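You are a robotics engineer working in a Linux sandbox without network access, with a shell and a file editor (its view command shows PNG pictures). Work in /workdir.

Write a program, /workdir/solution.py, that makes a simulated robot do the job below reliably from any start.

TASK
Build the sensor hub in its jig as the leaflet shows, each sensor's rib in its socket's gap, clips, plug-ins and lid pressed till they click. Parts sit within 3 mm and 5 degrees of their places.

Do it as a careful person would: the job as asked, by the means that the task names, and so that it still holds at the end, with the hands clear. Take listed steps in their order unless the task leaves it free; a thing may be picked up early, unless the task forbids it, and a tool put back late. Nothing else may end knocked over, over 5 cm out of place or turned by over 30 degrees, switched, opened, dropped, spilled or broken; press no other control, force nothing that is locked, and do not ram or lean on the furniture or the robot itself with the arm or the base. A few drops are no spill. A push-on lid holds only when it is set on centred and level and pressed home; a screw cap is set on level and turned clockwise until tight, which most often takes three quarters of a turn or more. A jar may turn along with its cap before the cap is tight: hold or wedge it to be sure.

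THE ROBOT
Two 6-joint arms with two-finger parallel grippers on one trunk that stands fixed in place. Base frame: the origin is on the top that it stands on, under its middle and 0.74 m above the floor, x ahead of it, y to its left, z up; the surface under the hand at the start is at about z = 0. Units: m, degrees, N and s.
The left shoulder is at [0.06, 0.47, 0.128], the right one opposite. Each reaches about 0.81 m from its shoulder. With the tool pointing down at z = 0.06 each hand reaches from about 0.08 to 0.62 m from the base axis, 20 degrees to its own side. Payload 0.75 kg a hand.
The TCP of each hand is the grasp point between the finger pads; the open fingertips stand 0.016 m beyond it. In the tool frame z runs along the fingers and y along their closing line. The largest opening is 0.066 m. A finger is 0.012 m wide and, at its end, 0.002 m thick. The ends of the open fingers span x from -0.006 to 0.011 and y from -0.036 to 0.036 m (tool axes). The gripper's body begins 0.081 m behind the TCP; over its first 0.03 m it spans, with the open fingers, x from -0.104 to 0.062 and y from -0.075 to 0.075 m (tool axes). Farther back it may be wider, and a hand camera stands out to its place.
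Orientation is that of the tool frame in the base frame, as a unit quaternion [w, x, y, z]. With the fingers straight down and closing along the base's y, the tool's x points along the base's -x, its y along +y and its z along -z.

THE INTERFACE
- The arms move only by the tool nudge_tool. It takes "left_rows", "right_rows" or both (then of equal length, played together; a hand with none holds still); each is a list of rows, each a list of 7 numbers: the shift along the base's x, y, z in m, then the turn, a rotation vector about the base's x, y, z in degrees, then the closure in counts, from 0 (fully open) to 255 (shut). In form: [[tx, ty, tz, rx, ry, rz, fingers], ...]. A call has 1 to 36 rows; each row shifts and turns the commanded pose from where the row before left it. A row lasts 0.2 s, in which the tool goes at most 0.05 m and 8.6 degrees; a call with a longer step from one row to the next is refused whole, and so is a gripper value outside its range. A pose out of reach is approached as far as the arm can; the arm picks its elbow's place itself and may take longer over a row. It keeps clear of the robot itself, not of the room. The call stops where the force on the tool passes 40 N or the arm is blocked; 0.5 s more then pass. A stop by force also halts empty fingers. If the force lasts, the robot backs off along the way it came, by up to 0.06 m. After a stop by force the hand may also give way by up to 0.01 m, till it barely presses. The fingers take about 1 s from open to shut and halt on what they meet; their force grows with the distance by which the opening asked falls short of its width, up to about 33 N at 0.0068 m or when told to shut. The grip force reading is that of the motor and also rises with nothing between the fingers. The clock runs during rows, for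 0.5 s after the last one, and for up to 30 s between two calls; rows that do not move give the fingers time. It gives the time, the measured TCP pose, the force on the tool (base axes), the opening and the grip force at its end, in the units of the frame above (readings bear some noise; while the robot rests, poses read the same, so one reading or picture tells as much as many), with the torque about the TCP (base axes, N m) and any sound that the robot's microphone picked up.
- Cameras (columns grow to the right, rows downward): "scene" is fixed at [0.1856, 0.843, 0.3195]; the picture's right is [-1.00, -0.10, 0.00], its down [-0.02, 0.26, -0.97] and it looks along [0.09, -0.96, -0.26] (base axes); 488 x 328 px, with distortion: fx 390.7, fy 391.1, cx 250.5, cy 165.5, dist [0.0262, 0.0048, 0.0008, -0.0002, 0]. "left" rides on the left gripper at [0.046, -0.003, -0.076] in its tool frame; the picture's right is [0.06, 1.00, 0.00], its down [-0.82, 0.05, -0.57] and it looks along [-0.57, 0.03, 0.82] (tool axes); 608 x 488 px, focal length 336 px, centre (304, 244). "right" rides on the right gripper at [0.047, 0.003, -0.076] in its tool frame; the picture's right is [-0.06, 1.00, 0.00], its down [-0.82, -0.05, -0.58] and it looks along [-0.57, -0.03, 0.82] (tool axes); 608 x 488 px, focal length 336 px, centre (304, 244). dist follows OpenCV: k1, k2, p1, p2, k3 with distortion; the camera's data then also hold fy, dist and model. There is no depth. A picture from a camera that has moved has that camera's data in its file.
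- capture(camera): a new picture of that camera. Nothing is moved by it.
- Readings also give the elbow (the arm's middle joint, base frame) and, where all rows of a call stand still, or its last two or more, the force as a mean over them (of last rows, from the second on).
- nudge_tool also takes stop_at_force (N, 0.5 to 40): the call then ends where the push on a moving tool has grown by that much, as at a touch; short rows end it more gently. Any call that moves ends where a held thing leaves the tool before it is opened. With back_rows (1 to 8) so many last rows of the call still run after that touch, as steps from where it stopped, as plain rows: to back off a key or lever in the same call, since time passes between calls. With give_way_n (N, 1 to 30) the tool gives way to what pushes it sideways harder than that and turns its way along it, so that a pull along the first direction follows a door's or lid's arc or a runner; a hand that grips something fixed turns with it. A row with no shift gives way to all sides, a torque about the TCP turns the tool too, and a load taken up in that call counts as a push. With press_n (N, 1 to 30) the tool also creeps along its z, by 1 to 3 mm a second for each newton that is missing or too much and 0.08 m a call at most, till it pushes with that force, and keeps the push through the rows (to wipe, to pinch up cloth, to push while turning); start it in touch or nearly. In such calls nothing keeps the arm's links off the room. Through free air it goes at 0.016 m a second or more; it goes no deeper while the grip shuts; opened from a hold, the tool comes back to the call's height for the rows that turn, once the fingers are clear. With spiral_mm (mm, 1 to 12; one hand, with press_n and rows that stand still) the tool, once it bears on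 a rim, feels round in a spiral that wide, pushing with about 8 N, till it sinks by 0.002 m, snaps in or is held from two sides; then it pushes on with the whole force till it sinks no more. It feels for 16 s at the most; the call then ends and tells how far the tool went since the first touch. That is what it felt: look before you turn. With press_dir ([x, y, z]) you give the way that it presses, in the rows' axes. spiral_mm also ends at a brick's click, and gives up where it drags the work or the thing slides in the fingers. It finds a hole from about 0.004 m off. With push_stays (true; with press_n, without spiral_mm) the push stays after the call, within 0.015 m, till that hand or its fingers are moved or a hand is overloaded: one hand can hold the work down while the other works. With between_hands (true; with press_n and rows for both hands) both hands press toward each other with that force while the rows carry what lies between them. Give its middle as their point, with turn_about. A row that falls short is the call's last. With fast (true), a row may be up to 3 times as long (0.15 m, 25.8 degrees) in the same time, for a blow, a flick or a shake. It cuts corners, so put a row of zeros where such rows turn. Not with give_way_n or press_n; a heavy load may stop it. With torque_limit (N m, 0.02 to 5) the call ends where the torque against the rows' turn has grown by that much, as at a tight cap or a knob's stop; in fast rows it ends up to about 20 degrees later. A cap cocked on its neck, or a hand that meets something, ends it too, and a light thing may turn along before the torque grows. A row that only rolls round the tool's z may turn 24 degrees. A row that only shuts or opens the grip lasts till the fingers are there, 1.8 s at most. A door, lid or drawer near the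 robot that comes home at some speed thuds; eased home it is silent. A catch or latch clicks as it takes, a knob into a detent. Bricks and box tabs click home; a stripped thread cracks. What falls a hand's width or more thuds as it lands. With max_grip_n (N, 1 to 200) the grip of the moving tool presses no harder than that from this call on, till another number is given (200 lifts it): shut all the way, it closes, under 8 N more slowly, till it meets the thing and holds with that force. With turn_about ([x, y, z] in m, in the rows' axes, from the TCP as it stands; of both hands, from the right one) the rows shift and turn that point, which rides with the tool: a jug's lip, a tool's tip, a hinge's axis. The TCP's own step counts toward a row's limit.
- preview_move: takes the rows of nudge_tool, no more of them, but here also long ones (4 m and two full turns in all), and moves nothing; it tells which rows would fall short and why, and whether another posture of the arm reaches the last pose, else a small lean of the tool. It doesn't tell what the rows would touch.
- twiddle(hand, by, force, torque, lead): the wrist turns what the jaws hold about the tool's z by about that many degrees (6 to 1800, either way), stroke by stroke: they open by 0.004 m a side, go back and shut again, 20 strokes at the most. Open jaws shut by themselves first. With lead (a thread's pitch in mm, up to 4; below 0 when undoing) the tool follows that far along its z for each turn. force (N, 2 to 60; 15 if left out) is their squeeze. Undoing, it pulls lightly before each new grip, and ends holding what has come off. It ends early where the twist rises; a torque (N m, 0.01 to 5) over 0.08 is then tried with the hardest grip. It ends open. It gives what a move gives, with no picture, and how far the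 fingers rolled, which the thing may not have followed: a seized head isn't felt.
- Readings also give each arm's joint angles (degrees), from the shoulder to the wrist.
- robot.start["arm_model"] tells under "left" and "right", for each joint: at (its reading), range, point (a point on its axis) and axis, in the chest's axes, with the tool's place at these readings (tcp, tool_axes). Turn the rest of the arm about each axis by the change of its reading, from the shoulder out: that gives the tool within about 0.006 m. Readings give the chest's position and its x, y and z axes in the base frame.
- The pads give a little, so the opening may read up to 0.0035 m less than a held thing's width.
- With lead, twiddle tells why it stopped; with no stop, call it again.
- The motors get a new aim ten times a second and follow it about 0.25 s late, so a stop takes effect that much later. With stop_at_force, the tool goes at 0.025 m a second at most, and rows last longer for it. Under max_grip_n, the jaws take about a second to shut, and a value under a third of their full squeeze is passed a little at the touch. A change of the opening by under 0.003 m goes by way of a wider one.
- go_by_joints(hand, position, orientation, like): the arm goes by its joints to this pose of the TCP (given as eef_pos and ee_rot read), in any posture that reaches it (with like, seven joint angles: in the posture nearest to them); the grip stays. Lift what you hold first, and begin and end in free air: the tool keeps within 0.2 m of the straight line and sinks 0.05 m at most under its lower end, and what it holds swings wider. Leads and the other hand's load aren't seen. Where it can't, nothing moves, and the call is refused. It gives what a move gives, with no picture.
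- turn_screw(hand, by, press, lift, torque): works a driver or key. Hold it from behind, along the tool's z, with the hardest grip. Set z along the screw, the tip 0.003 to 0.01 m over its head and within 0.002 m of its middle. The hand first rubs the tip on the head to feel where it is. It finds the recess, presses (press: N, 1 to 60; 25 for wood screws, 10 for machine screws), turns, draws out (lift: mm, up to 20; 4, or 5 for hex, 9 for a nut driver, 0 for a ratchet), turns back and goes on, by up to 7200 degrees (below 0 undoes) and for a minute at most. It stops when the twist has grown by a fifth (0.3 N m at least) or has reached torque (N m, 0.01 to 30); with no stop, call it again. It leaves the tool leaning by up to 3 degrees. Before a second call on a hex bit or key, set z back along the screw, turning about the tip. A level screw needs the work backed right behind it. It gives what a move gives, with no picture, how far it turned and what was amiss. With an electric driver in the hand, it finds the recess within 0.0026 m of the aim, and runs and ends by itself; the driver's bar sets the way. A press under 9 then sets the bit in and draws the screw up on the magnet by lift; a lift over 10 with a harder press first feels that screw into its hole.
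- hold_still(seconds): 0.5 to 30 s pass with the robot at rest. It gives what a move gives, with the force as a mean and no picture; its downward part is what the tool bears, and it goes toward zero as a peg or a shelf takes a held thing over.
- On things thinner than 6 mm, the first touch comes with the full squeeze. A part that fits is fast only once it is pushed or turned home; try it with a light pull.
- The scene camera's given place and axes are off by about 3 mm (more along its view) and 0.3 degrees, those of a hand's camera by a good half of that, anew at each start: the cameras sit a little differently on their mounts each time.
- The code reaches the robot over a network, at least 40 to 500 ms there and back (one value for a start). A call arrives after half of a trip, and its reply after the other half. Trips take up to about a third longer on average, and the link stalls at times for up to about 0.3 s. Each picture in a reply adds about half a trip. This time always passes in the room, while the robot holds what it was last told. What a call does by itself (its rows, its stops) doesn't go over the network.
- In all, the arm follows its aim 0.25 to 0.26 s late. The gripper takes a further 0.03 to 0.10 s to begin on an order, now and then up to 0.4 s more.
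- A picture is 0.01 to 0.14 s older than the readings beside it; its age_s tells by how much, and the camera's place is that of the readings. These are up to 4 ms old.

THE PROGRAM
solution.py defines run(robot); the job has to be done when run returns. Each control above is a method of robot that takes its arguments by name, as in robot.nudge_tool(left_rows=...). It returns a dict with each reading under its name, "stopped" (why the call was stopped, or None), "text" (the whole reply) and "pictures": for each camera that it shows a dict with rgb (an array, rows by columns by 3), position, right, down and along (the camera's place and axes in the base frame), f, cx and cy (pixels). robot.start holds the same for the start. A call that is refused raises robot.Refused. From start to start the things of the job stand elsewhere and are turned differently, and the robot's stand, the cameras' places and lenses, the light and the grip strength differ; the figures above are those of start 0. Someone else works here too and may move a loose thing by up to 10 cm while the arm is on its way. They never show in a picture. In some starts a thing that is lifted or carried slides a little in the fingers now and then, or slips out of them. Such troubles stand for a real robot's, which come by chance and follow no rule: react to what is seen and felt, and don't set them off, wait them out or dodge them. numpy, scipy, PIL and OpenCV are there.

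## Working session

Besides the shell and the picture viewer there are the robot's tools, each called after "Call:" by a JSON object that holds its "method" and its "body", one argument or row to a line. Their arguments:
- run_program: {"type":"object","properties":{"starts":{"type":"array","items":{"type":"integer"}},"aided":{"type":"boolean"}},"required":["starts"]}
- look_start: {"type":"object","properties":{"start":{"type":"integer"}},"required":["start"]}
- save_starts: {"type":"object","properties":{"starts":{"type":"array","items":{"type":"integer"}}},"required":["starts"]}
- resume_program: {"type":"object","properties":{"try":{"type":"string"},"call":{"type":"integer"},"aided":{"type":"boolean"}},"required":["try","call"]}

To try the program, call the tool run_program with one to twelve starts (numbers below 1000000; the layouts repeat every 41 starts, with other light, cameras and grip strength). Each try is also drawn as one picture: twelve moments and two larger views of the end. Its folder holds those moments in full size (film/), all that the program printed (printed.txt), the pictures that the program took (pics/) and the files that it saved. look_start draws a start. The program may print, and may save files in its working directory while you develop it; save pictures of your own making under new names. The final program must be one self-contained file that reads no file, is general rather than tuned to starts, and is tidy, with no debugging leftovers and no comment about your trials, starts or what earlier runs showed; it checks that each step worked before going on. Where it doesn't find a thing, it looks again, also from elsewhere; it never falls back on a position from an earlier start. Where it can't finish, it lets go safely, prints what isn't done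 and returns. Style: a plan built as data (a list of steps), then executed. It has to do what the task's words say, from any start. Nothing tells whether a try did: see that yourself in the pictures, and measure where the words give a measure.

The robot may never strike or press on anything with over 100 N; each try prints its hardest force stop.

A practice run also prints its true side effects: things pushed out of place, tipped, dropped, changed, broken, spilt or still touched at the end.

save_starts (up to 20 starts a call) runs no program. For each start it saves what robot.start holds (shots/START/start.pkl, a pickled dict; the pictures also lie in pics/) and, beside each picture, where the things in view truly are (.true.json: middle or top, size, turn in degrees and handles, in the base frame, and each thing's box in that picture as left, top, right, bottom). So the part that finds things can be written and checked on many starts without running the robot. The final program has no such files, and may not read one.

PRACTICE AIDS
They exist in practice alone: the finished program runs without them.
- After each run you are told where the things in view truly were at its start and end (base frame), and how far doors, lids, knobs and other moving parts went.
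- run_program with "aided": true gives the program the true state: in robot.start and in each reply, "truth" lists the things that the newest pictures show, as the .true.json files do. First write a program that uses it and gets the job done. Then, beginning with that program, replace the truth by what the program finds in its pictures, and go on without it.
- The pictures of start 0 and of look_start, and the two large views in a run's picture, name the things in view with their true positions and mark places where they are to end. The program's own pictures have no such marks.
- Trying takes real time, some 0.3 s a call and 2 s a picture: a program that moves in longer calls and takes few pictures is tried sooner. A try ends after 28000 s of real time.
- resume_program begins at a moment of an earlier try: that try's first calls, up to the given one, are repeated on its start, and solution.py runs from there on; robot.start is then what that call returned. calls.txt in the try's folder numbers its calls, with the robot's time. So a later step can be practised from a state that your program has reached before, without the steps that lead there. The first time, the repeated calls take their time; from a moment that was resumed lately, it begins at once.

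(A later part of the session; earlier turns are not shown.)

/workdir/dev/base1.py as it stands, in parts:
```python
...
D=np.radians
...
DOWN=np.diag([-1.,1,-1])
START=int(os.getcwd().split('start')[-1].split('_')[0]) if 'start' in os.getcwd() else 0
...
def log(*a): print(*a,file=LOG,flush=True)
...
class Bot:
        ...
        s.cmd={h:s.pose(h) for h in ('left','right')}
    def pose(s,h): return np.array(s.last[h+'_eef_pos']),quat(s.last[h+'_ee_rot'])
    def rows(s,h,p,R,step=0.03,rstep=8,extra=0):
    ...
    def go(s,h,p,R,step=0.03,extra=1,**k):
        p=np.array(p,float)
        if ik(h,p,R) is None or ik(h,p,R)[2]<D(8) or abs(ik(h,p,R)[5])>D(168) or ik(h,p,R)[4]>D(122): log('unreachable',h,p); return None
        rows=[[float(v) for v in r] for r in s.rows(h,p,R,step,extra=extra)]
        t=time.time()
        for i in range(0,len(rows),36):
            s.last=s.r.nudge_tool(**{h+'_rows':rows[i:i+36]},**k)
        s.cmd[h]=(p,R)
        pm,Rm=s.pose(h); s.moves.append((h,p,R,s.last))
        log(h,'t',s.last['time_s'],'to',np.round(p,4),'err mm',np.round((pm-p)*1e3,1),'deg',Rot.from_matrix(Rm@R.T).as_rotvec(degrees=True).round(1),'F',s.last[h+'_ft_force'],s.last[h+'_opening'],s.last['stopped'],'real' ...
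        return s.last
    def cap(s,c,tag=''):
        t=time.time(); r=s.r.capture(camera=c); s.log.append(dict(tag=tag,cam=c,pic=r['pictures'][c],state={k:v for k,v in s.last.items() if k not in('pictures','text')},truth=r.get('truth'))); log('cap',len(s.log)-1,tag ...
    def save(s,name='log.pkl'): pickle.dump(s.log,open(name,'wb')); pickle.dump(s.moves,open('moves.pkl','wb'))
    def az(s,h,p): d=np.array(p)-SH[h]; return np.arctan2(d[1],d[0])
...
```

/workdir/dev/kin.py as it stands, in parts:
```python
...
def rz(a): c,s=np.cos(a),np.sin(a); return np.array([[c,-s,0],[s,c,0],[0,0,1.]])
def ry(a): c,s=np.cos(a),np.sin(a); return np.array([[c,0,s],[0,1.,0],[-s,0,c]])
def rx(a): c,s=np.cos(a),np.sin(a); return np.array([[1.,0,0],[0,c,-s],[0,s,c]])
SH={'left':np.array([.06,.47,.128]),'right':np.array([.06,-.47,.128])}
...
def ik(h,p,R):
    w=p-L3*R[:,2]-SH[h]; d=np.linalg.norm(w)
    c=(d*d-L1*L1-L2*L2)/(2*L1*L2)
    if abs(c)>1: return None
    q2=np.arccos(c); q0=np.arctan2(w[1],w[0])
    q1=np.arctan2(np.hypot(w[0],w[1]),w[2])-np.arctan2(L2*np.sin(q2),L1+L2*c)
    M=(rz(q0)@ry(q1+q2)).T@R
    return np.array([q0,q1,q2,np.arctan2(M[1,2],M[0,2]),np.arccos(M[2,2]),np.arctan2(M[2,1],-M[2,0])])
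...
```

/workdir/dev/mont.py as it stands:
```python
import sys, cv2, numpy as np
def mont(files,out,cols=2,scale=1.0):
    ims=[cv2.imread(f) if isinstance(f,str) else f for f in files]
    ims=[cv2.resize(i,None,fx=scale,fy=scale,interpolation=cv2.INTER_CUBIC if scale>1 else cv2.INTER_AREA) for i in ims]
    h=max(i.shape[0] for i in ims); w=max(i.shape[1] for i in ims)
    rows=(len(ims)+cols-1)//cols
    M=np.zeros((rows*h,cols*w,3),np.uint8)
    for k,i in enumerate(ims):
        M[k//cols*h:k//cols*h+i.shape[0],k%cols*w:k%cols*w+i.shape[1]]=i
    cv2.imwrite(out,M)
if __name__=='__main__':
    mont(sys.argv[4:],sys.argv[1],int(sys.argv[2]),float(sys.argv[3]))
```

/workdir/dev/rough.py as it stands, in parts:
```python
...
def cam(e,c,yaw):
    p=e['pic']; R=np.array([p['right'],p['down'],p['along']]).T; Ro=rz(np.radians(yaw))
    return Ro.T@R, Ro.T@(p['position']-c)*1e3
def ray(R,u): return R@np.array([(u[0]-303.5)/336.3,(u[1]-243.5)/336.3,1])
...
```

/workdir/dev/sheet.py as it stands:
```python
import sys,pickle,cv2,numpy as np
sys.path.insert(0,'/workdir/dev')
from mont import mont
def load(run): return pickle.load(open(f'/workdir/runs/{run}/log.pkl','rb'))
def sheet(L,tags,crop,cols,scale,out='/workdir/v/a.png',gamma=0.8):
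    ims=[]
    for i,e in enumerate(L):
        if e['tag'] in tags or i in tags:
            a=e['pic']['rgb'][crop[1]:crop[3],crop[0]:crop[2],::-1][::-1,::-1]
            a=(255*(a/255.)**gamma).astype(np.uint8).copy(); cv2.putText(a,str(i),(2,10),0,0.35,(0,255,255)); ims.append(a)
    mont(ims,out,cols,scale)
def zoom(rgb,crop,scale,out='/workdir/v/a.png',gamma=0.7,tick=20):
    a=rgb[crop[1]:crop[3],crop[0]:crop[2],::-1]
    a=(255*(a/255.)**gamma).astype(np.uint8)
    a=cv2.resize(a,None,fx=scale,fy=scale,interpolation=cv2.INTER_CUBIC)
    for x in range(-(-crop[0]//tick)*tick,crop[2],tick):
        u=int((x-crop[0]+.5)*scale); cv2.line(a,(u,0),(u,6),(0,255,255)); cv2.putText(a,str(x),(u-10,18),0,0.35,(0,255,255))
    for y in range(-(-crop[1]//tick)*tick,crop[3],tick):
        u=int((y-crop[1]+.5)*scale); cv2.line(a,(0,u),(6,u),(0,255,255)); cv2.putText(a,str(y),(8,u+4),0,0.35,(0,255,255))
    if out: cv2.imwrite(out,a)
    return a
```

```bash
cd /workdir; mkdir -p src; cat > src/00_head.py <<'E'
"""Builds the sensor hub in its jig.

The leaflet's steps are held in PLAN.  Every part is found in the hand cameras' pictures by
fitting a solid model to its edges, is carried by whichever arm and grasp suit both its present
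and its final pose (by way of a free spot on the bench where none does), is lined up by eye,
pushed home and checked before the next step begins.
"""
import itertools
from collections import namedtuple

import cv2
import numpy as np
from scipy.spatial.transform import Rotation

cv2.setNumThreads(1)

MM = 1e-3
DEG = np.pi / 180
UP = np.array([0.0, 0.0, 1.0])


# ---------------------------------------------------------------------------- geometry

def rot_x(a):
    c, s = np.cos(a), np.sin(a)
    return np.array([[1.0, 0, 0], [0, c, -s], [0, s, c]])


def rot_y(a):
    c, s = np.cos(a), np.sin(a)
    return np.array([[c, 0, s], [0, 1.0, 0], [-s, 0, c]])


def rot_z(a):
    c, s = np.cos(a), np.sin(a)
    return np.array([[c, -s, 0], [s, c, 0], [0, 0, 1.0]])


def from_rotvec(v):
    return cv2.Rodrigues(np.asarray(v, float))[0]


def to_rotvec(R):
    return Rotation.from_matrix(R).as_rotvec()


def frame(p=(0, 0, 0), R=None):
    T = np.eye(4)
    T[:3, 3] = p
    if R is not None:
        T[:3, :3] = R
    return T


def inverse(T):
    return frame(-T[:3, :3].T @ T[:3, 3], T[:3, :3].T)


def carry(T, points):
    return np.asarray(points) @ T[:3, :3].T + T[:3, 3]


def shifted(T, by):
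    return frame(T[:3, 3] + by, T[:3, :3])


def nudged(T, twist):
    """T shifted by twist[:3] and turned about its own origin by twist[3:], both in outer axes."""
    return frame(T[:3, 3] + twist[:3], from_rotvec(twist[3:]) @ T[:3, :3])


def twist_between(A, B):
    """The twist that nudges A onto B."""
    return np.r_[B[:3, 3] - A[:3, 3], to_rotvec(B[:3, :3] @ A[:3, :3].T)]


def norm(v):
    return np.linalg.norm(v, axis=-1)


def unit(v):
    v = np.asarray(v, float)
    return v / np.maximum(norm(v), 1e-12)[..., None]


def wrap(a):
    return (a + np.pi) % (2 * np.pi) - np.pi


def heading(v):
    return np.arctan2(v[1], v[0])


def tilt_of(T):
    return np.arccos(np.clip(T[2, 2], -1, 1))


def spread(xy, z, tilt, yaw):
    """Standard deviations of a twist, given in mm and degrees."""
    return np.array([xy * MM, xy * MM, z * MM, tilt * DEG, tilt * DEG, yaw * DEG])
E
cat > src/10_solids.py <<'E'
# ---------------------------------------------------------------------------- solid models

PAINT = {
    'bench': (0.60, 0.71, 0.80), 'white': (0.92, 0.92, 0.90), 'black': (0.14, 0.14, 0.15),
    'alloy': (0.80, 0.80, 0.80), 'grey': (0.62, 0.63, 0.64), 'brass': (0.62, 0.50, 0.22),
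    'pcb': (0.16, 0.36, 0.25), 'gold': (0.85, 0.75, 0.42), 'beige': (0.78, 0.74, 0.64),
    'green': (0.22, 0.58, 0.30), 'blue': (0.18, 0.33, 0.68), 'yellow': (0.92, 0.70, 0.15),
    'red': (0.78, 0.17, 0.15), 'maroon': (0.32, 0.10, 0.13), 'brown': (0.42, 0.27, 0.18),
    'lid': (0.78, 0.79, 0.78), 'dark': (0.30, 0.30, 0.31),
}

Solid = namedtuple('Solid', 'corners normals offsets edges paint')


def prism(low, high, z0, z1, paint, rounded=False):
    """A convex solid between two anticlockwise outlines, all in mm.

    An edge is (corner, corner, face, face, whether it shows only on the outline).
    """
    n = len(low)
    corners = np.r_[np.c_[low, np.full(n, z0)], np.c_[high, np.full(n, z1)]] * MM
    sides = unit(np.cross(np.roll(corners[:n], -1, 0) - corners[:n], corners[n:] - corners[:n]))
    normals = np.r_[sides, [-UP, UP]]
    offsets = np.r_[(sides * corners[:n]).sum(1), -z0 * MM, z1 * MM]
    edges = []
    for i in range(n):
        j = (i + 1) % n
        edges += [(i, j, i, n, 0), (n + i, n + j, i, n + 1, 0), (j, n + j, i, j, rounded)]
    return Solid(corners, normals, offsets, np.array(edges, int), paint)


def box(xs, ys, zs, paint):
    (x0, x1), (y0, y1) = sorted(xs), sorted(ys)
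    outline = [(x0, y0), (x1, y0), (x1, y1), (x0, y1)]
    return prism(outline, outline, *zs, paint)


def slab(centre, size, zs, paint):
    (x, y), (a, b) = centre, np.array(size) / 2
    return box((x - a, x + a), (y - b, y + b), zs, paint)


def disc(centre, radius, zs, paint, top_radius=None, sides=16):
    a = np.arange(sides) * 2 * np.pi / sides
    ring = np.c_[np.cos(a), np.sin(a)] * (1 + (np.pi / sides) ** 2 / 3)
    return prism(centre + radius * ring, centre + (top_radius or radius) * ring, *zs, paint, True)


def walls(centre, size, thick, zs, paint, gap=None):
    """Four walls round a rectangle; the front one may have a gap between two x offsets."""
    (x, y), (a, b) = centre, np.array(size) / 2
    front = [(-a, gap[0]), (gap[1], a)] if gap else [(-a, a)]
    return ([box((x + u, x + v), (y - b, y - b + thick), zs, paint) for u, v in front]
            + [box((x - a, x + a), (y + b - thick, y + b), zs, paint)]
            + [box((x + s * a, x + s * (a - thick)), (y - b + thick, y + b - thick), zs, paint) for s in (-1, 1)])


def placed(solids, T):
    out = []
    for s in solids:
        normals = s.normals @ T[:3, :3].T
        out.append(s._replace(corners=carry(T, s.corners), normals=normals, offsets=s.offsets + normals @ T[:3, 3]))
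    return out


Outline = namedtuple('Outline', 'points tangents faces edge along')


class Shape:
    """A union of convex solids that can be ray-traced and tells which of its edges show."""

    def __init__(self, solids):
        self.solids = solids
        self.first = np.cumsum([0] + [len(s.normals) for s in solids])
        self.normals = np.concatenate([s.normals for s in solids] + [[UP]])
        self.paints = np.array([s.paint for s in solids for _ in s.normals] + ['bench'])
        self.colours = np.log([PAINT[p] for p in self.paints])
        self.ends = np.concatenate([s.corners[s.edges[:, :2]] for s in solids])
        self.sides = np.concatenate([s.edges[:, 2:4] + k for s, k in zip(solids, self.first)])
        self.rounded = np.concatenate([s.edges[:, 4] for s in solids]) > 0
        self.middles = np.array([s.corners.mean(0) for s in solids])
        self.radii = np.array([norm(s.corners - m).max() for s, m in zip(solids, self.middles)])
        self.corners = np.concatenate([s.corners for s in solids])
        self.low, self.high = self.corners.min(0), self.corners.max(0)
        self.middle = (self.low + self.high) / 2
        self.radius = norm(self.corners - self.middle).max()

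    def trace(self, eye, rays):
        """Distance to, and index of, the first face on each unit ray (inf and -1 for none)."""
        depth, face = np.full(len(rays), np.inf), np.full(len(rays), -1)
        to = self.middles - eye
        near = (to @ rays.T) ** 2 >= ((to * to).sum(1) - self.radii ** 2)[:, None]
        for k in np.flatnonzero(near.any(1)):
            s, i = self.solids[k], np.flatnonzero(near[k])
            slope = s.normals @ rays[i].T + 1e-15
            t = (s.offsets - s.normals @ eye)[:, None] / slope
            entries = np.where(slope < 0, t, -np.inf)
            enter = entries.max(0)
            hit = (enter < np.where(slope > 0, t, np.inf).min(0)) & (enter < depth[i]) & (enter > 0)
            depth[i[hit]] = enter[hit]
            face[i[hit]] = entries[:, hit].argmax(0) + self.first[k]
        return depth, face

    def outline(self, eye, pitch, aside):
        """Points on the edges seen from eye, an angle of pitch apart, with the faces either side."""
        a, b = self.ends[:, 0], self.ends[:, 1]
        front = np.einsum('ijk,ik->ij', self.normals[self.sides], eye - a) > 0
        shown = np.flatnonzero(np.where(self.rounded, front[:, 0] ^ front[:, 1], front.any(1)))
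        length = norm(unit(a[shown] - eye) - unit(b[shown] - eye)) / pitch
        total = np.cumsum(length)
        marks = np.arange(0.5, total[-1])
        k = np.searchsorted(total, marks)
        edge, along = shown[k], 0.1 + 0.8 * (total[k] - marks) / length[k]
        points = a[edge] + along[:, None] * (b - a)[edge]
        tangents, rays = unit(b - a)[edge], unit(points - eye)
        across = unit(np.cross(rays, tangents)) * aside
        depth, face = self.trace(eye, np.r_[rays, unit(rays - across), unit(rays + across)])
        n = len(points)
        faces = face[n:].reshape(2, n).T
        alike = ((self.paints[faces[:, 0]] == self.paints[faces[:, 1]])
                 & ((self.normals[faces[:, 0]] * self.normals[faces[:, 1]]).sum(1) > 0.6))
        keep = (depth[:n] > norm(points - eye) - 0.3 * MM) & ~alike
        return Outline(points[keep], tangents[keep], faces[keep], edge[keep], along[keep])

    def shades(self, up):
        """Log colour of each face under light from above; the last is the background's."""
        return self.colours + np.log(0.68 + 0.32 * np.r_[self.normals[:-1] @ up, 1])[:, None]
E
cat > src/30_view.py <<'E'
# ---------------------------------------------------------------------------- pictures

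# Rows: brightness, red against blue, green against magenta.  Hue counts for more, as shadows spare it.
TONES = np.array([[1 / 3, 1 / 3, 1 / 3], [0.9, 0, -0.9], [-0.5, 1, -0.5]], np.float32)

# One finger's outline as its hand's camera sees it (tool axes, mm, y from its pad outward).
FINGER_OUTLINE = np.array([(7, -0.6, 16.8), (-6, -0.6, 16.8), (-22, 1.5, -55), (-22, 90, -55), (24, 90, -50),
                           (25.5, 8, -50), (18.5, 10, -29), (7, 2.5, 16.8)]) * MM


class View:
    """A hand camera's picture with the best known pose of that camera."""

    def __init__(self, picture, pose, mount=None, opening=0.066):
        self.rgb = picture['rgb']
        self.f = picture['f']
        self.centre = np.array([picture['cx'], picture['cy']]) - 0.5
        self.pose = pose
        self.smooth = cv2.GaussianBlur(self.rgb.astype(np.float32), (0, 0), 0.7) + 8
        self.clear = np.ones(self.rgb.shape[:2], np.uint8)
        self.clear[[0, 1, -2, -1]] = self.clear[:, [0, 1, -2, -1]] = 0
        self.layers = {}
        if mount is not None:
            for side in (-1, 1):
                finger = (FINGER_OUTLINE + (0, opening / 2, 0)) * (1, side, 1)
                pixels = self.project(carry(pose @ inverse(mount), finger))
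                cv2.fillPoly(self.clear, [np.round(pixels).astype(np.int32)], 0)

    @property
    def eye(self):
        return self.pose[:3, 3]

    def project(self, points):
        local = (points - self.eye) @ self.pose[:3, :3]
        return self.f * local[..., :2] / np.maximum(local[..., 2:], 1e-3) + self.centre

    def rays(self, pixels):
        flat = (np.asarray(pixels, float) - self.centre) / self.f
        return unit(np.concatenate([flat, np.ones_like(flat[..., :1])], -1)) @ self.pose[:3, :3].T

    def on_level(self, pixels, z):
        rays = self.rays(pixels)
        return self.eye + rays * (z - self.eye[2]) / np.minimum(rays[..., 2:], -1e-3)

    def shows(self, pixels):
        h, w = self.clear.shape
        u, v = np.clip(np.round(pixels), 0, (w - 1, h - 1)).astype(int).T
        return self.clear[v, u].T > 0

    def tones(self, blur):
        if blur not in self.layers:
            self.layers[blur] = cv2.transform(np.log(cv2.GaussianBlur(self.smooth, (0, 0), blur)), TONES)
        return self.layers[blur]


def sample(image, pixels):
    """The image at an n x m array of pixel positions."""
    return cv2.remap(image, np.ascontiguousarray(pixels, np.float32), None, cv2.INTER_LINEAR,
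                     borderMode=cv2.BORDER_REPLICATE)


class Edges:
    """The edges that a shape at about the pose T shows in one view."""

    def __init__(self, view, shape, T, pitch, ground=None, cover=None):
        self.view = view
        outline = shape.outline(carry(inverse(T), view.eye), pitch / view.f, 1.3 / view.f)
        points = carry(T, outline.points)
        keep = view.shows(view.project(points))
        if cover is not None:
            keep &= cover.trace(view.eye, unit(points - view.eye))[0] > norm(points - view.eye) - 0.5 * MM
        self.outline = Outline(*(column[keep] for column in outline))
        tones = shape.shades(T[2, :3]) @ TONES.T
        if ground is not None:
            tones[-1] = ground
        self.contrast = unit(tones[self.outline.faces[:, 1]] - tones[self.outline.faces[:, 0]])

    def __len__(self):
        return len(self.contrast)

    def project(self, T):
        """Pixels, and unit normals in the picture, of the edge points."""
        points = carry(T, self.outline.points)
        pixels = self.view.project(points)
        along = unit(self.view.project(points + 1e-4 * self.outline.tangents @ T[:3, :3].T) - pixels)
        return pixels, along[:, ::-1] * (-1, 1)

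    def match(self, T, reach):
        """Finds the likeliest picture edge within reach pixels of each model edge point."""
        pixels, self.normals = self.project(T)
        steps = np.arange(-np.ceil(reach) - 2, np.ceil(reach) + 2.1)
        line = pixels[:, None] + steps[:, None] * self.normals[:, None]
        along = (self.normals[:, ::-1] * (1, -1))[:, None]
        profile = sum(sample(self.view.smooth, line + k * along) for k in (-1.5, 0, 1.5))
        slope = ((profile[:, 2:] - profile[:, :-2]) / (2 * profile.mean(1, keepdims=True))) @ TONES.T
        agreed = np.einsum('ntc,nc->nt', slope, self.contrast)
        strength = 0.5 * (norm(slope) + agreed)
        before, here, after = strength[:, :-2], strength[:, 1:-1], strength[:, 2:]
        steps = steps[2:-2]
        merit = np.where((here > before) & (here >= after), np.sqrt(np.abs(here)), 0) * np.exp(-(steps / reach) ** 2)
        pick = np.arange(len(pixels)), merit.argmax(1)
        a, b, c = before[pick], here[pick], after[pick]
        offset = steps[pick[1]] + np.clip(0.5 * (a - c) / np.minimum(a - 2 * b + c, -1e-9), -0.5, 0.5)
        self.found = pixels + offset[:, None] * self.normals
        self.seen = self.view.shows(pixels) & self.view.shows(self.found)
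        self.weight = np.clip((b - 0.008) / 0.03, 0, 1) * (merit[pick] > 0) * self.seen

    def misses(self, T):
        """Pixels from each model edge to its match, and their derivative by a twist of T."""
        R = self.view.pose[:3, :3]
        arms = self.outline.points @ T[:3, :3].T
        local = (arms + T[:3, 3] - self.view.eye) @ R
        flat = local[:, :2] / local[:, 2:]
        miss = ((self.found - self.view.centre - self.view.f * flat) * self.normals).sum(1)
        push = np.c_[self.normals, -(self.normals * flat).sum(1)] @ R.T * (self.view.f / local[:, 2:])
        return miss, np.c_[push, np.cross(arms, push)]


Fit = namedtuple('Fit', 'pose score count information')


def fit(views, shape, T, doubt, reaches=(6, 3, 2), pitch=4, prior=None, **scene):
    """Refines the pose T of a shape on the edges of the views; doubt is the prior's spread."""
    prior = T if prior is None else prior
    stiffness = np.diag(doubt ** -2.0)
    information, score, count = np.zeros((6, 6)), 0.0, 0
    for reach in reaches:
        sets = [e for e in (Edges(view, shape, T, pitch, **scene) for view in views) if len(e) > 5]
        if not sets:
            return Fit(T, 0.0, 0, np.zeros((6, 6)))
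        for _ in range(2):
            for edges in sets:
                edges.match(T, reach)
            trust = np.concatenate([edges.weight for edges in sets])
            for scale in (0.6, 0.4, 0.3):
                miss, slope = (np.concatenate(x) for x in zip(*(edges.misses(T) for edges in sets)))
                weight = trust / (1 + (miss / (scale * reach)) ** 2) ** 2
                information = (slope.T * weight) @ slope
                pull = slope.T @ (weight * miss) + stiffness @ twist_between(T, prior)
                T = nudged(T, np.linalg.solve(information + stiffness, pull))
        count = sum(edges.seen.sum() for edges in sets)
        score = (trust * np.exp(-0.5 * miss ** 2)).sum() / max(count, 1)
    return Fit(T, score, count, information)


def slide(view, shape, T, radius, blur, points=160, **scene):
    """The best shift of the shape across the picture, within radius pixels: (score, pixels)."""
    size = view.f * shape.radius / norm(carry(T, shape.middle) - view.eye)
    edges = Edges(view, shape, T, max(2.0, 8 * size / points), **scene)
    if len(edges) < 8:
        return -1.0, np.zeros(2)
    pixels, normals = edges.project(T)
    some = slice(None, None, 1 + len(edges) // (2 * points))
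    steps = np.arange(-int(radius / blur), int(radius / blur) + 1) * blur
    shifts = np.stack(np.meshgrid(steps, steps), -1).reshape(-1, 2).astype(np.float32)
    tones = view.tones(0.7 * blur)
    before, after = (sample(tones, (pixels + k * blur * normals)[some, None].astype(np.float32) + shifts)
                     for k in (-0.7, 0.7))
    agreed = ((after - before) @ edges.contrast[some, :, None].astype(np.float32))[..., 0]
    score = (agreed / (np.abs(agreed) + 0.15)).mean(0)
    return float(score.max()), shifts[score.argmax()].astype(float)
E
cat > dev/build.py <<'E'
import glob,sys
def build(out='/workdir/dev/lib.py'):
    s='\n\n'.join(open(f).read() for f in sorted(glob.glob('/workdir/src/*.py')))
    open(out,'w').write(s); return s
if __name__=='__main__': build()
E
cat > dev/tools.py <<'E'
import os; os.environ['OPENBLAS_NUM_THREADS']='1'
import sys,pickle,json,time,glob; sys.path.insert(0,'/workdir/dev')
import build; build.build()
from lib import *
import lib
from mont import mont
from sheet import load,zoom
np.set_printoptions(suppress=True,precision=2,linewidth=170)
def campose(p): 
    R=np.array([p['right'],p['down'],p['along']]).T; u,_,v=np.linalg.svd(R); return frame(p['position'],u@v)
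def toolpose(st,h):
    q=st[h+'_ee_rot']; return frame(st[h+'_eef_pos'],Rotation.from_quat(q[1:]+q[:1]).as_matrix())
def mkview(e,pose=None):
    C=campose(e['pic']); h=e['cam']; v=View(e['pic'],C if pose is None else pose,inverse(toolpose(e['state'],h))@C,e['state'][h+'_opening'])
    v.clear=cv2.erode(v.clear,np.ones((13,13),np.uint8)); return v
def overlay(view,items,scale=2,crop=None,gamma=.7,text='',mask=False,size=None):
    if crop=='auto':
        px=view.project(carry(items[0][1],items[0][0].corners)); c=(px.min(0)+px.max(0))/2; r=max(20,(px.max(0)-px.min(0)).max()*.65)
        crop=(c[0]-r,c[1]-r,c[0]+r,c[1]+r)
    if crop is None: crop=(0,0,608,400)
    if size: scale=size/(crop[2]-crop[0])
    A=np.array([[scale,0,-crop[0]*scale],[0,scale,-crop[1]*scale]],float)
    a=(255*(view.rgb[...,::-1]/255.)**gamma).astype(np.uint8)
    if mask: a[view.clear==0,2]=120
    a=cv2.warpAffine(a,A,(int(round((crop[2]-crop[0])*scale)),int(round((crop[3]-crop[1])*scale))),flags=cv2.INTER_CUBIC)
    for (shape,T),col in zip(items,itertools.cycle([(0,0,255),(0,255,255),(255,0,255),(255,255,0)])):
        o=shape.outline(carry(inverse(T),view.eye),5/scale/view.f,1.3/view.f)
        for u in view.project(carry(T,o.points))@A[:,:2].T+A[:,2]:
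            if abs(u).max()<5000: cv2.circle(a,(int(u[0]*16),int(u[1]*16)),10,col,-1,cv2.LINE_AA,4)
    cv2.putText(a,text,(3,12),0,0.42,(0,255,255)); return a
def tw(t): return np.r_[t[:3]/MM,t[3:]/DEG]
def things(s): return json.load(open(f'/workdir/shots/{s}/pics/000_left.true.json'))['things']
def turn_camera(view,shape,T,shift):
    """rotate T about the eye so that it moves by shift px"""
    c=view.project(carry(T,shape.middle)); a,b=view.rays([c,c+shift]); R=from_rotvec(np.cross(a,b))
    return frame(view.eye)@frame(R=R)@frame(-view.eye)@T
def coarse(view,shape,T,yaws,radius,blur,**k):
    res=[]
    for y in yaws:
        Ty=nudged(T,np.r_[0,0,0,0,0,y*DEG]); s,d=slide(view,shape,Ty,radius,blur,**k)
        m=carry(Ty,shape.middle); res.append((s,shifted(Ty,view.on_level(view.project(m)+d,m[2])-m)))
    res.sort(key=lambda r:-r[0]); return res
def bundle(make,P,free,views,poses,doubt,rounds=3,reach=2.5,pitch=3,sig=1.0,**k):
    P=dict(P); P0=dict(P); priors=list(poses); poses=list(poses)
    for it in range(rounds):
        sh=Shape(make(P)); d=[]
        for n in free:
            Q=dict(P); Q[n]+=0.01; d.append((Shape(make(Q)).ends-sh.ends)/0.01)
        nf=len(free); H=np.eye(nf)/sig**2; g=np.array([P0[n]-P[n] for n in free])/sig**2; sc=[]
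        for i,v in enumerate(views):
            f=fit([v],sh,poses[i],doubt,(reach,),pitch,prior=priors[i],**k); poses[i]=T=f.pose; sc.append(f.score)
            e=Edges(v,sh,T,pitch,**k); e.match(T,reach); m,J=e.misses(T); w=e.weight/(1+(m/(.5*reach))**2)**2
            o=e.outline; Jp=np.array([(((D[o.edge,0]*(1-o.along[:,None])+D[o.edge,1]*o.along[:,None])@T[:3,:3].T)*J[:,:3]).sum(1) for D in d]).T
            S=np.diag(doubt**-2.); A=np.linalg.inv((J.T*w)@J+S); B=(Jp.T*w)@J
            H+=(Jp.T*w)@Jp-B@A@B.T; g+=Jp.T@(w*m)-B@A@(J.T@(w*m)+S@twist_between(T,priors[i]))
        for n,x in zip(free,np.linalg.solve(H,g)): P[n]+=x
    sd=np.sqrt(np.diag(np.linalg.inv(H)))
    print('scores',np.array(sc)); print(', '.join(f'{n}={P[n]:.2f}'+(f'(±{s:.1f})' if s>.15 else '') for n,s in zip(free,sd)))
    return P,poses
E
cat > dev/ba_jig.py <<'E'
from tools import *
L=load('006_start2'); M=load('006_start1')
P=dict(px=110,py=80,pz=8,bx0=85.7,bx1=95.5,by0=56.8,by1=66.7,bxi=59,byi=35,bz=13,fz=13,sz=13,lx=81.5,ly=52.3,lt=2,lz=19,sr=2.5,sc=35,st=1,sx=56,sy=36,so=46,wx=103,wy=72,wr=4,top=38)
def make(p):
    g=type('o',(),p)
    s=[slab((0,0),(2*g.px,2*g.py),(0,g.pz),'alloy'),slab((0,0),(2*g.lx-.2,2*g.ly-.2),(8,g.fz),'grey')]+walls((0,0),(170,112),4.5,(8,g.sz),'grey')+walls((0,0),(2*g.lx,2*g.ly),g.lt,(g.fz,g.lz),'grey')
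    for a in (-1,1):
        for b in (-1,1):
            s+=[box((a*g.bx0,a*g.bx1),(b*g.byi,b*g.by1),(g.pz,g.bz),'black'),box((a*g.bxi,a*g.bx0),(b*g.by0,b*g.by1),(g.pz,g.bz),'black'),disc((a*g.wx,b*g.wy),g.wr,(8,8.3),'dark')]
    for c in [(-g.sx,-g.sy),(-g.sx,g.sy),(g.so,-g.sy),(g.sx,g.sy)]:
        s+=[disc(c,g.sr,(g.fz,g.sc),'brass',sides=12),disc(c,g.sr,(g.sc,g.top),'brass',g.st,12)]
    return s
E=M[31:39]+L[9:12]; views=[mkview(e) for e in E]; sh=Shape(make(P))
T0=[frame((.195,0,0),rot_z(-90*DEG))]*8+[frame((.29,-.05,0),rot_z(-90*DEG))]*3
poses=[]
for v,T in zip(views,T0):
    t=time.time(); c=coarse(v,sh,T,range(-6,7,3),40,4); t1=time.time()
    f=max((fit([v],sh,x[1],spread(20,10,5,5),(12,8,5,3),8) for x in c[:2]),key=lambda f:f.score); poses.append(f.pose)
    print(round(c[0][0],2),round(f.score,2),f.count,tw(twist_between(T,f.pose)),round(t1-t,2),round(time.time()-t1,2))
free=[k for k in P if k not in('top','pz')]
P,poses=bundle(make,P,free,views,poses,spread(20,10,5,5),5,4)
P,poses=bundle(make,P,free,views,poses,spread(20,10,5,5),5,2)
sh=Shape(make(P))
mont([overlay(views[i],[(sh,poses[i])],1.6,(0,0,608,350),mask=True) for i in (0,2,7,9)],'/workdir/v/a.png',2)
E
cd dev; time python3 ba_jig.py
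```

```text
0.08 0.1 310 [-11.1   -9.92   3.63   0.24  -3.46  -0.75] 0.03 0.04
0.05 0.1 225 [ -1.25 -24.18  -1.    -1.92  -2.16   5.95] 0.03 0.04
0.13 0.17 287 [ 8.65 14.36  4.5  -3.3  -6.08 -5.2 ] 0.03 0.04
0.08 0.17 329 [ 18.92  -5.21 -13.7    2.76  -1.71  -2.27] 0.03 0.04
0.12 0.14 358 [10.79 11.1   2.99 -0.64  3.66  3.74] 0.04 0.04
0.04 0.13 518 [22.38 -1.52  0.08 -0.96 -6.06  1.24] 0.03 0.05
0.05 0.11 507 [-35.06   1.77   3.23   7.6    5.58  -0.3 ] 0.04 0.05
0.11 0.22 520 [ 28.86 -34.21  -0.57   2.43  -1.5   -0.67] 0.03 0.05
0.52 0.68 329 [ 2.8  -1.28  2.46 -2.28  1.89  1.23] 0.03 0.05
0.42 0.65 325 [ 3.2  -1.31  1.97 -1.22  3.18  1.16] 0.03 0.05
0.48 0.62 397 [ 0.15  1.06  0.18 -1.72  2.47  0.9 ] 0.03 0.05
scores [0.09 0.11 0.21 0.18 0.17 0.14 0.1  0.26 0.86 0.77 0.71]
px=110.23, py=80.06, bx0=85.71, bx1=94.43, by0=56.27, by1=66.47, bxi=59.02, byi=35.30, bz=12.95, fz=13.16, sz=14.68, lx=80.24, ly=51.82, lt=1.62, lz=19.89, sr=2.06, sc=35.27(±0.2), st=1.41, sx=56.03, sy=36.27, so=44.00, wx=102.57, wy=72.13(±0.2), wr=4.52
scores [0.09 0.1  0.22 0.19 0.16 0.15 0.1  0.21 0.88 0.79 0.72]
px=110.44, py=80.38, bx0=85.74(±0.2), bx1=94.16, by0=56.17, by1=66.36, bxi=59.11, byi=35.15, bz=13.15, fz=13.67, sz=15.29, lx=80.13, ly=51.98, lt=1.92, lz=20.58, sr=2.05, sc=35.88(±0.3), st=1.32, sx=56.01, sy=36.37, so=43.62(±0.2), wx=102.82(±0.2), wy=72.12(±0.2), wr=4.39
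real	0m4.312s
user	0m3.933s
sys	0m0.234s
```

View /workdir/v/a.png

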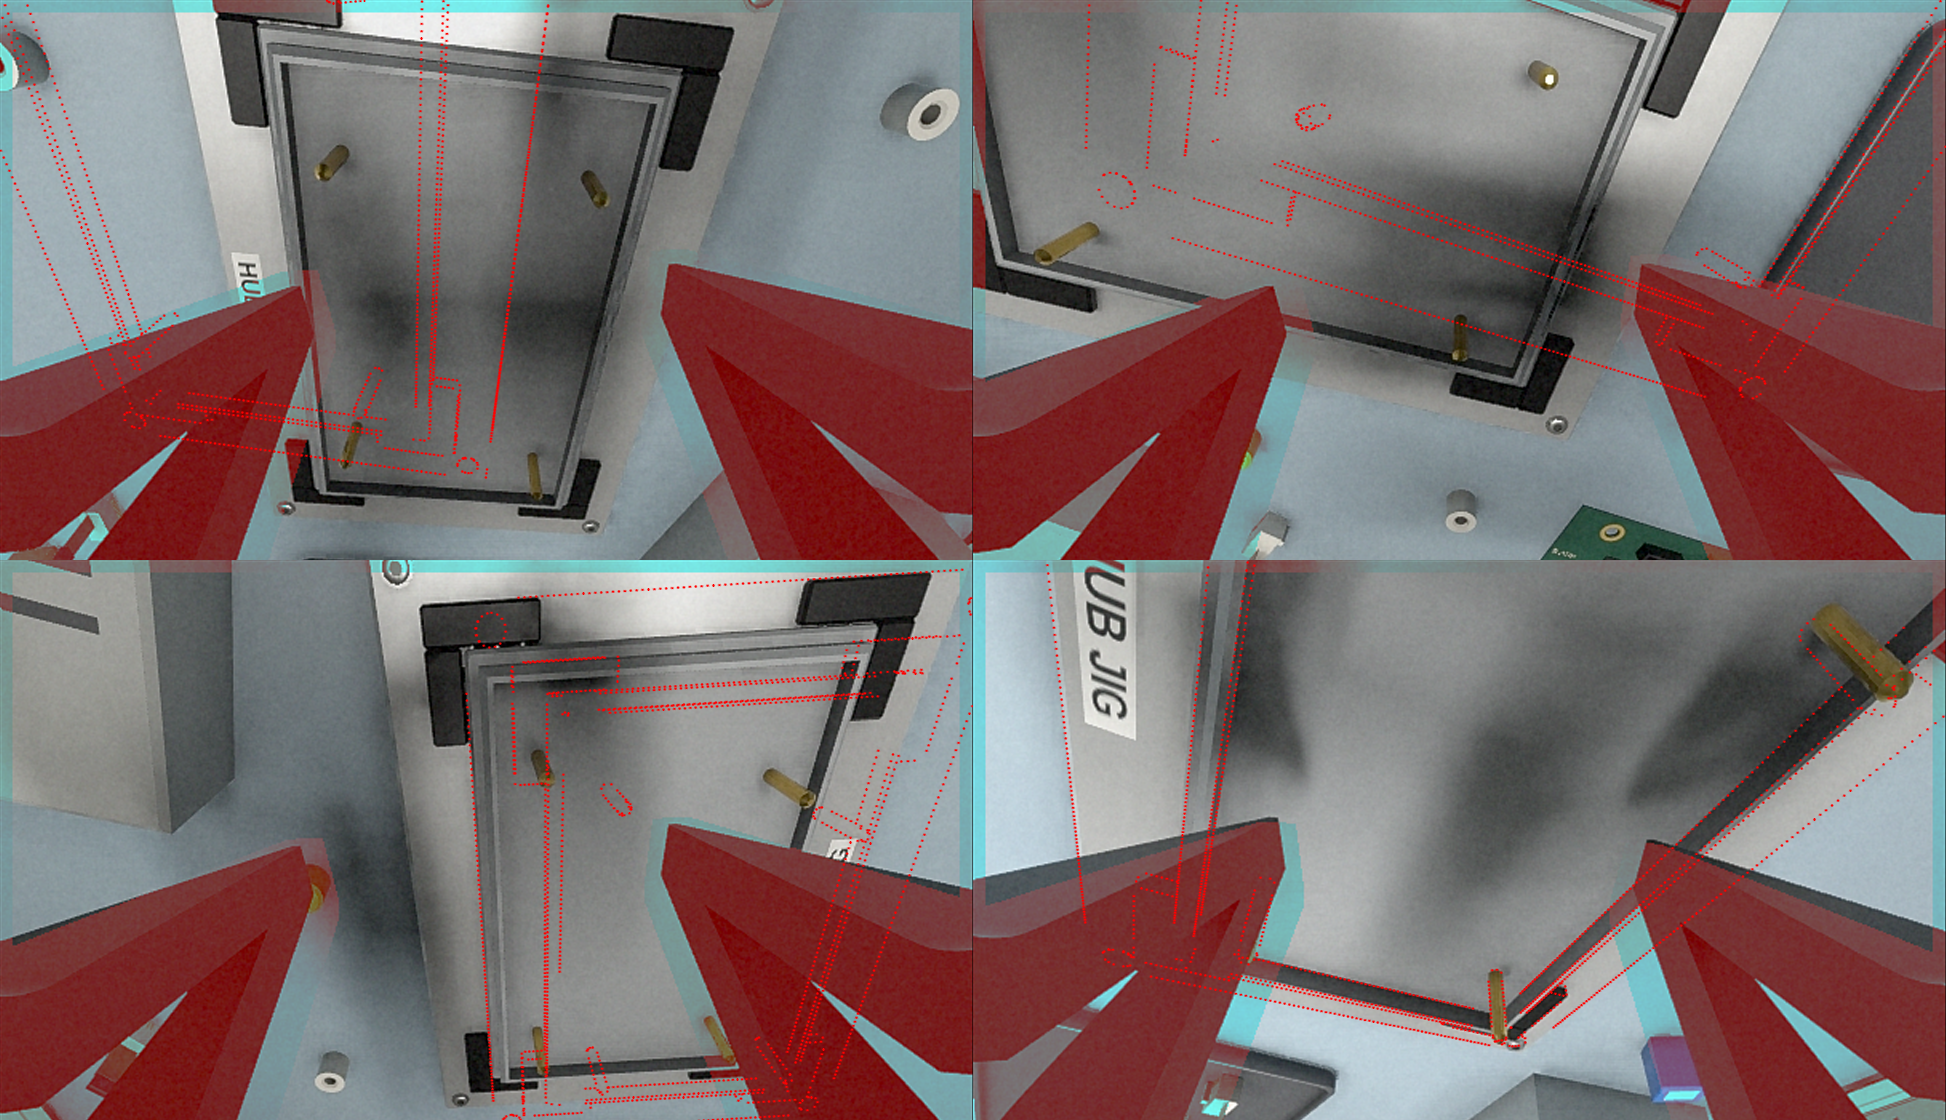

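```bash
cd /workdir/dev; sed -i 's/frame((.195,0,0)/frame((.245,-.05,0)/; s/fz=13,sz=13,lx=81.5,ly=52.3,lt=2,lz=19,sr=2.5/fz=14,sz=14,lx=81,ly=52,lt=2,lz=20,sr=2.1/; s/for i in (0,2,7,9)/for i in (2,7)/; s/,mask=True//' ba_jig.py; python3 ba_jig.py
```

```text
0.48 0.72 447 [ 0.27 -1.59  0.4  -1.05 -0.55 -1.06] 0.04 0.05
0.53 0.72 349 [ 0.62 -1.13  1.4   0.23 -0.24 -0.87] 0.03 0.04
0.48 0.72 334 [ 0.08 -2.11  3.7   1.69  1.57 -0.01] 0.03 0.05
0.5 0.73 337 [ 1.46  0.24 -1.38  1.38 -0.41 -0.7 ] 0.03 0.05
0.51 0.75 347 [-0.45  0.15 -1.14  1.33 -0.5  -1.53] 0.03 0.04
0.52 0.65 330 [ 0.02 -0.88  1.67 -0.42 -0.91 -0.98] 0.03 0.05
0.57 0.74 366 [ 0.34 -0.85  2.12  0.17 -0.95 -1.16] 0.03 0.04
0.53 0.72 426 [ 2.56  0.08  1.09  0.03 -0.46 -0.94] 0.04 0.05
0.54 0.74 321 [ 2.85 -0.86  2.54 -2.3   1.9   1.09] 0.03 0.05
0.42 0.68 319 [ 3.06 -0.92  1.69 -1.36  3.    1.13] 0.03 0.05
0.5 0.66 389 [-0.03  1.79 -0.14 -1.64  2.2   0.82] 0.03 0.05
scores [0.87 0.89 0.87 0.9  0.86 0.88 0.87 0.82 0.85 0.67 0.73]
px=110.64, py=78.80, bx0=85.42, bx1=95.73, by0=56.28, by1=66.74, bxi=60.59, byi=35.49, bz=12.01, fz=13.68, sz=13.12, lx=80.96, ly=51.99, lt=2.88, lz=20.30, sr=2.07, sc=34.11(±0.2), st=1.14, sx=55.87, sy=35.96, so=45.83, wx=104.12, wy=72.07, wr=4.29
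scores [0.88 0.92 0.87 0.9  0.93 0.86 0.89 0.81 0.88 0.65 0.77]
px=110.52, py=78.58, bx0=85.43, bx1=95.75, by0=56.25, by1=66.75, bxi=60.59, byi=35.39, bz=11.69, fz=13.93, sz=12.87, lx=81.05, ly=52.07, lt=3.24, lz=20.66, sr=2.08, sc=33.94(±0.2), st=0.84, sx=55.87, sy=35.94, so=45.87, wx=103.93, wy=71.93, wr=4.31
```

View /workdir/v/a.png

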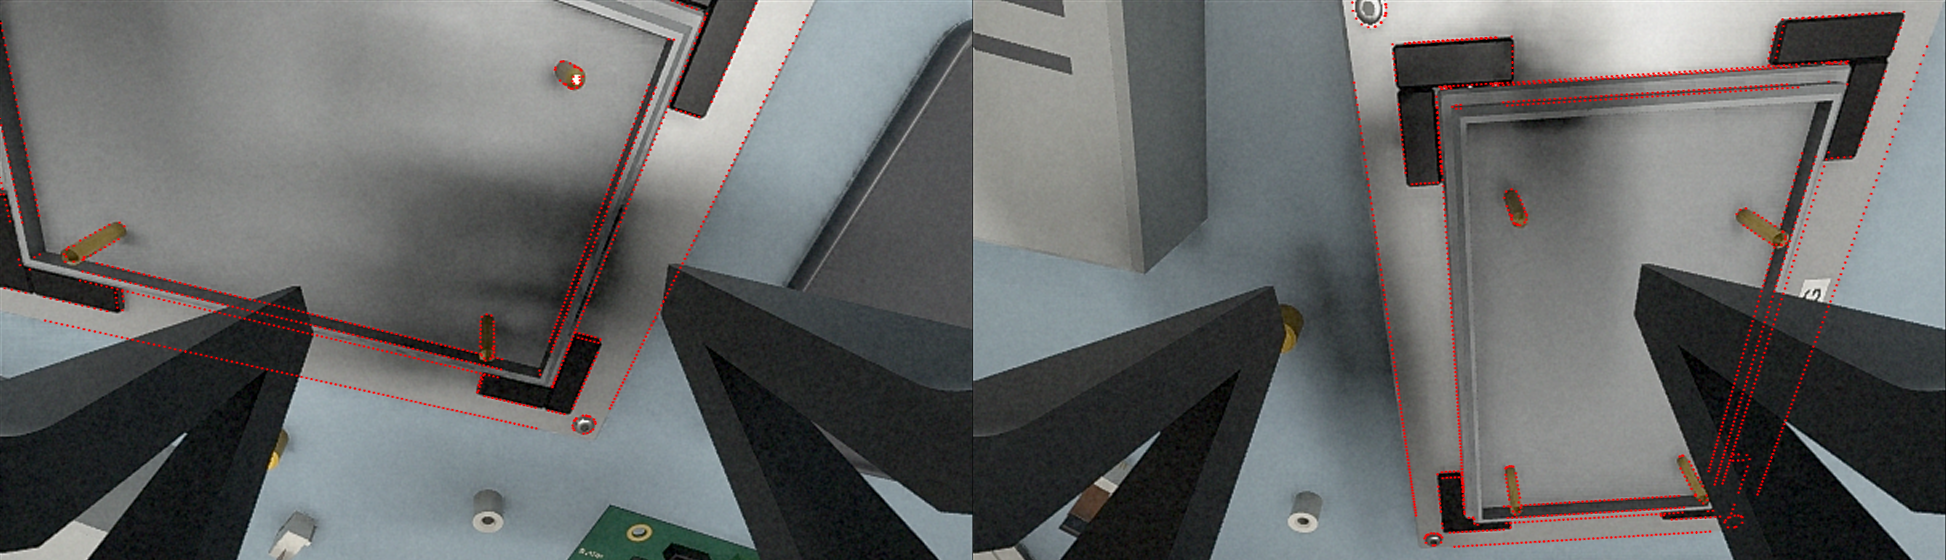

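```bash
cd /workdir; cat >> dev/base1.py <<'E'
def coords(h,p,R):
    d=np.array(p)-SH[h]; a=np.arctan2(d[1],d[0]); M=rz(-a)@R; z=-M[:,2]; ax=np.cross([0,0,1],z); n=np.linalg.norm(ax)
    lv=ax/max(n,1e-9)*np.arctan2(n,z[2]); N=Rot.from_rotvec(-lv).as_matrix()@M@DOWN
    return np.array([a,np.hypot(d[0],d[1]),p[2],lv[0],lv[1],np.arctan2(N[1,0],N[0,0])])
def uncoords(h,c):
    return np.array([SH[h][0]+c[1]*np.cos(c[0]),SH[h][1]+c[1]*np.sin(c[0]),c[2]]), rz(c[0])@Rot.from_rotvec([c[3],c[4],0]).as_matrix()@rz(c[5])@DOWN
def ok(h,p,R):
    q=ik(h,np.array(p,float),R); return q is not None and q[2]>D(12) and abs(q[5])<D(165) and D(15)<q[4]<D(121)
def sweep(s,h,pts,extra=2,step=.035,**k):
    rows=[]; p0,R0=s.cmd[h]
    for p,R in pts:
        a,b=coords(h,p0,R0),coords(h,p,R); d=abs(a-b)
        n=int(np.ceil(max(1,(d[0]*max(a[1],b[1])+d[1]+d[2])/step,(d[0]+d[3]+d[4]+d[5])/D(8))))
        for t in np.arange(1,n+1)/n:
            p1,R1=uncoords(h,a+t*(b-a))
            if not ok(h,p1,R1) and t==1 or ik(h,p1,R1) is None: log('unreachable',h,p); return None
            rows.append([float(v) for v in [*(p1-p0),*Rot.from_matrix(R1@R0.T).as_rotvec(degrees=True),s.g[h]]]); p0,R0=p1,R1
    rows+=[[0]*6+[s.g[h]]]*extra
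    for i in range(0,len(rows),36):
        s.last=s.r.nudge_tool(**{h+'_rows':rows[i:i+36]},**k)
    s.cmd[h]=(p0,R0); pm,Rm=s.pose(h); s.moves.append((h,p0,R0,s.last))
    log(h,'t',s.last['time_s'],'to',np.round(p0,4),'err mm',np.round((pm-p0)*1e3,1),'deg',Rot.from_matrix(Rm@R0.T).as_rotvec(degrees=True).round(1),'F',s.last[h+'_ft_force'],s.last[h+'_opening'],s.last['stopped'],len(rows))
    return s.last
Bot.sweep=sweep
def hop(s,h,p,R,z=0.11):
    p0,R0=s.cmd[h]
    return s.sweep(h,[([p0[0],p0[1],max(z,p0[2])],R0),([p[0],p[1],max(z,p[2])],R),(p,R)])
Bot.hop=hop
def ring(s,h,c,tag,yaws,z,back,lean=0,zs=0.1):
    for y in yaws:
        Rz=rz(s.az(h,c)+D(y)); R=Rz@ry(-D(lean))@DOWN
        if s.hop(h,np.array([c[0],c[1],z])-back*Rz[:,0],R,zs): s.cap(h,tag); zs=z
Bot.ring=ring
E
cat > solution.py <<'E'
import sys; sys.path.insert(0,'/workdir/dev')
from base1 import *
def park(b,h):
    sg=1 if h=='left' else -1
    b.sweep(h,[([0.32,sg*0.47,0.2],DOWN)])
def run(robot):
    b=Bot(robot); T=things(); rng=np.random.default_rng(START)
    J={1:(.245,-.05),2:(.29,-.05),3:(.245,.05),14:(.245,0)}[START%41]
    park(b,'left'); park(b,'right')
    if START==1:
        h='right'; Y=[-140,-70,0,70,140]
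        b.ring(h,T[11]['centre'],'sensor',Y,0.062,0.02,15)
        b.ring(h,T[13]['centre'],'relay',Y[:4],0.05,0.0,20)
        b.ring(h,T[15]['centre'],'block',[-100,-50,0,50],0.062,0.0,20)
        b.ring(h,[0.316,-0.401,0],'fuse',Y[:4],0.05,0.0,15)
        b.ring(h,[0.41,-0.2,0],'lid',[-100,-50,0,50,100],0.15,0.05,0,0.15)
        b.ring(h,[0.25,-0.3,0],'tray',Y,0.16,0.0,0,0.16)
        b.hop('left',[0.3,0.12,0.1],DOWN)
        b.hop(h,[0.3,-0.1,0.17],rz(D(90))@ry(D(-50))@DOWN)
        for y in (0,-45,-90,-135,-180,90):
            if y==90: b.hop('left',[0.3,0.12,0.1],DOWN,0.1)
            b.hop('left',[0.3,0.12,0.1],rz(D(y))@DOWN,0.1); b.cap(h,'hand'); b.cap('left','handl')
    elif START==2:
        h='left'
        b.ring(h,T[0]['centre'],'board',[-150,-110,-70,-30,10,50,90,130],0.07,0.015,8)
        b.ring(h,T[0]['centre'],'board',[-50,0,50],0.048,0.0,25)
        b.ring(h,T[1]['centre'],'spacer',[-90,0,90],0.04,0.0,25)
        b.ring(h,T[8]['centre'],'clip',[-40,0,40],0.04,0.0,25)
        b.ring(h,[0.382,-0.064,0],'fuse',[-30,0,30],0.045,-0.02,25)
        b.hop(h,[0.45,0.5,0.1],DOWN)
        for g in (0,60,120,160,200,230,255):
            b.g[h]=g; b.sweep(h,[],extra=4); b.cap(h,'grip')
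    else:
        for h in ('left','right'):
            n=0
            while n<22:
                R=rz(b.az(h,[*J,0])+D(rng.uniform(-150,150)))@ry(D(rng.uniform(-35,25)))@rx(D(rng.uniform(-10,10)))@DOWN
                z=rng.uniform(.08,.2); p=np.array([*J,z])+np.r_[rng.uniform(-.04,.04,2),0]
                ray=R@np.array([-.3,0,1]); cam=R@np.array([.046,0,-.076]); p[:2]-=(cam+ray*(z+cam[2])/-ray[2])[:2]
                w=p-.15*R[:,2]
                if not(.15<w[0]<.36 and .13<p[0]<.38 and ok(h,p,R)): continue
                if b.hop(h,p,R): b.cap(h,'jig'); n+=1
            sg=1 if h=='left' else -1
            b.ring(h,[0.25,sg*.28+J[1],0],'tray',[-120,-40,40,120],0.16,0.0,0,0.16)
            R=rz(D(-sg*60))@DOWN; p=np.array([J[0],J[1]+sg*.03,.075]); b.hop(h,p,R); b.cap(h,'fine')
            for k in range(40):
                q=p+rng.normal(0,1,3)*.004 if k%8==0 else b.cmd[h][0]+rng.normal(0,1,3)*.0015
                b.sweep(h,[(q,R)],extra=k%2)
                if k%2: b.cap(h,'fine')
            b.sweep(h,[([p[0],p[1],.12],R)]); park(b,h)
    b.save()
E
```

```text
(no output)
```

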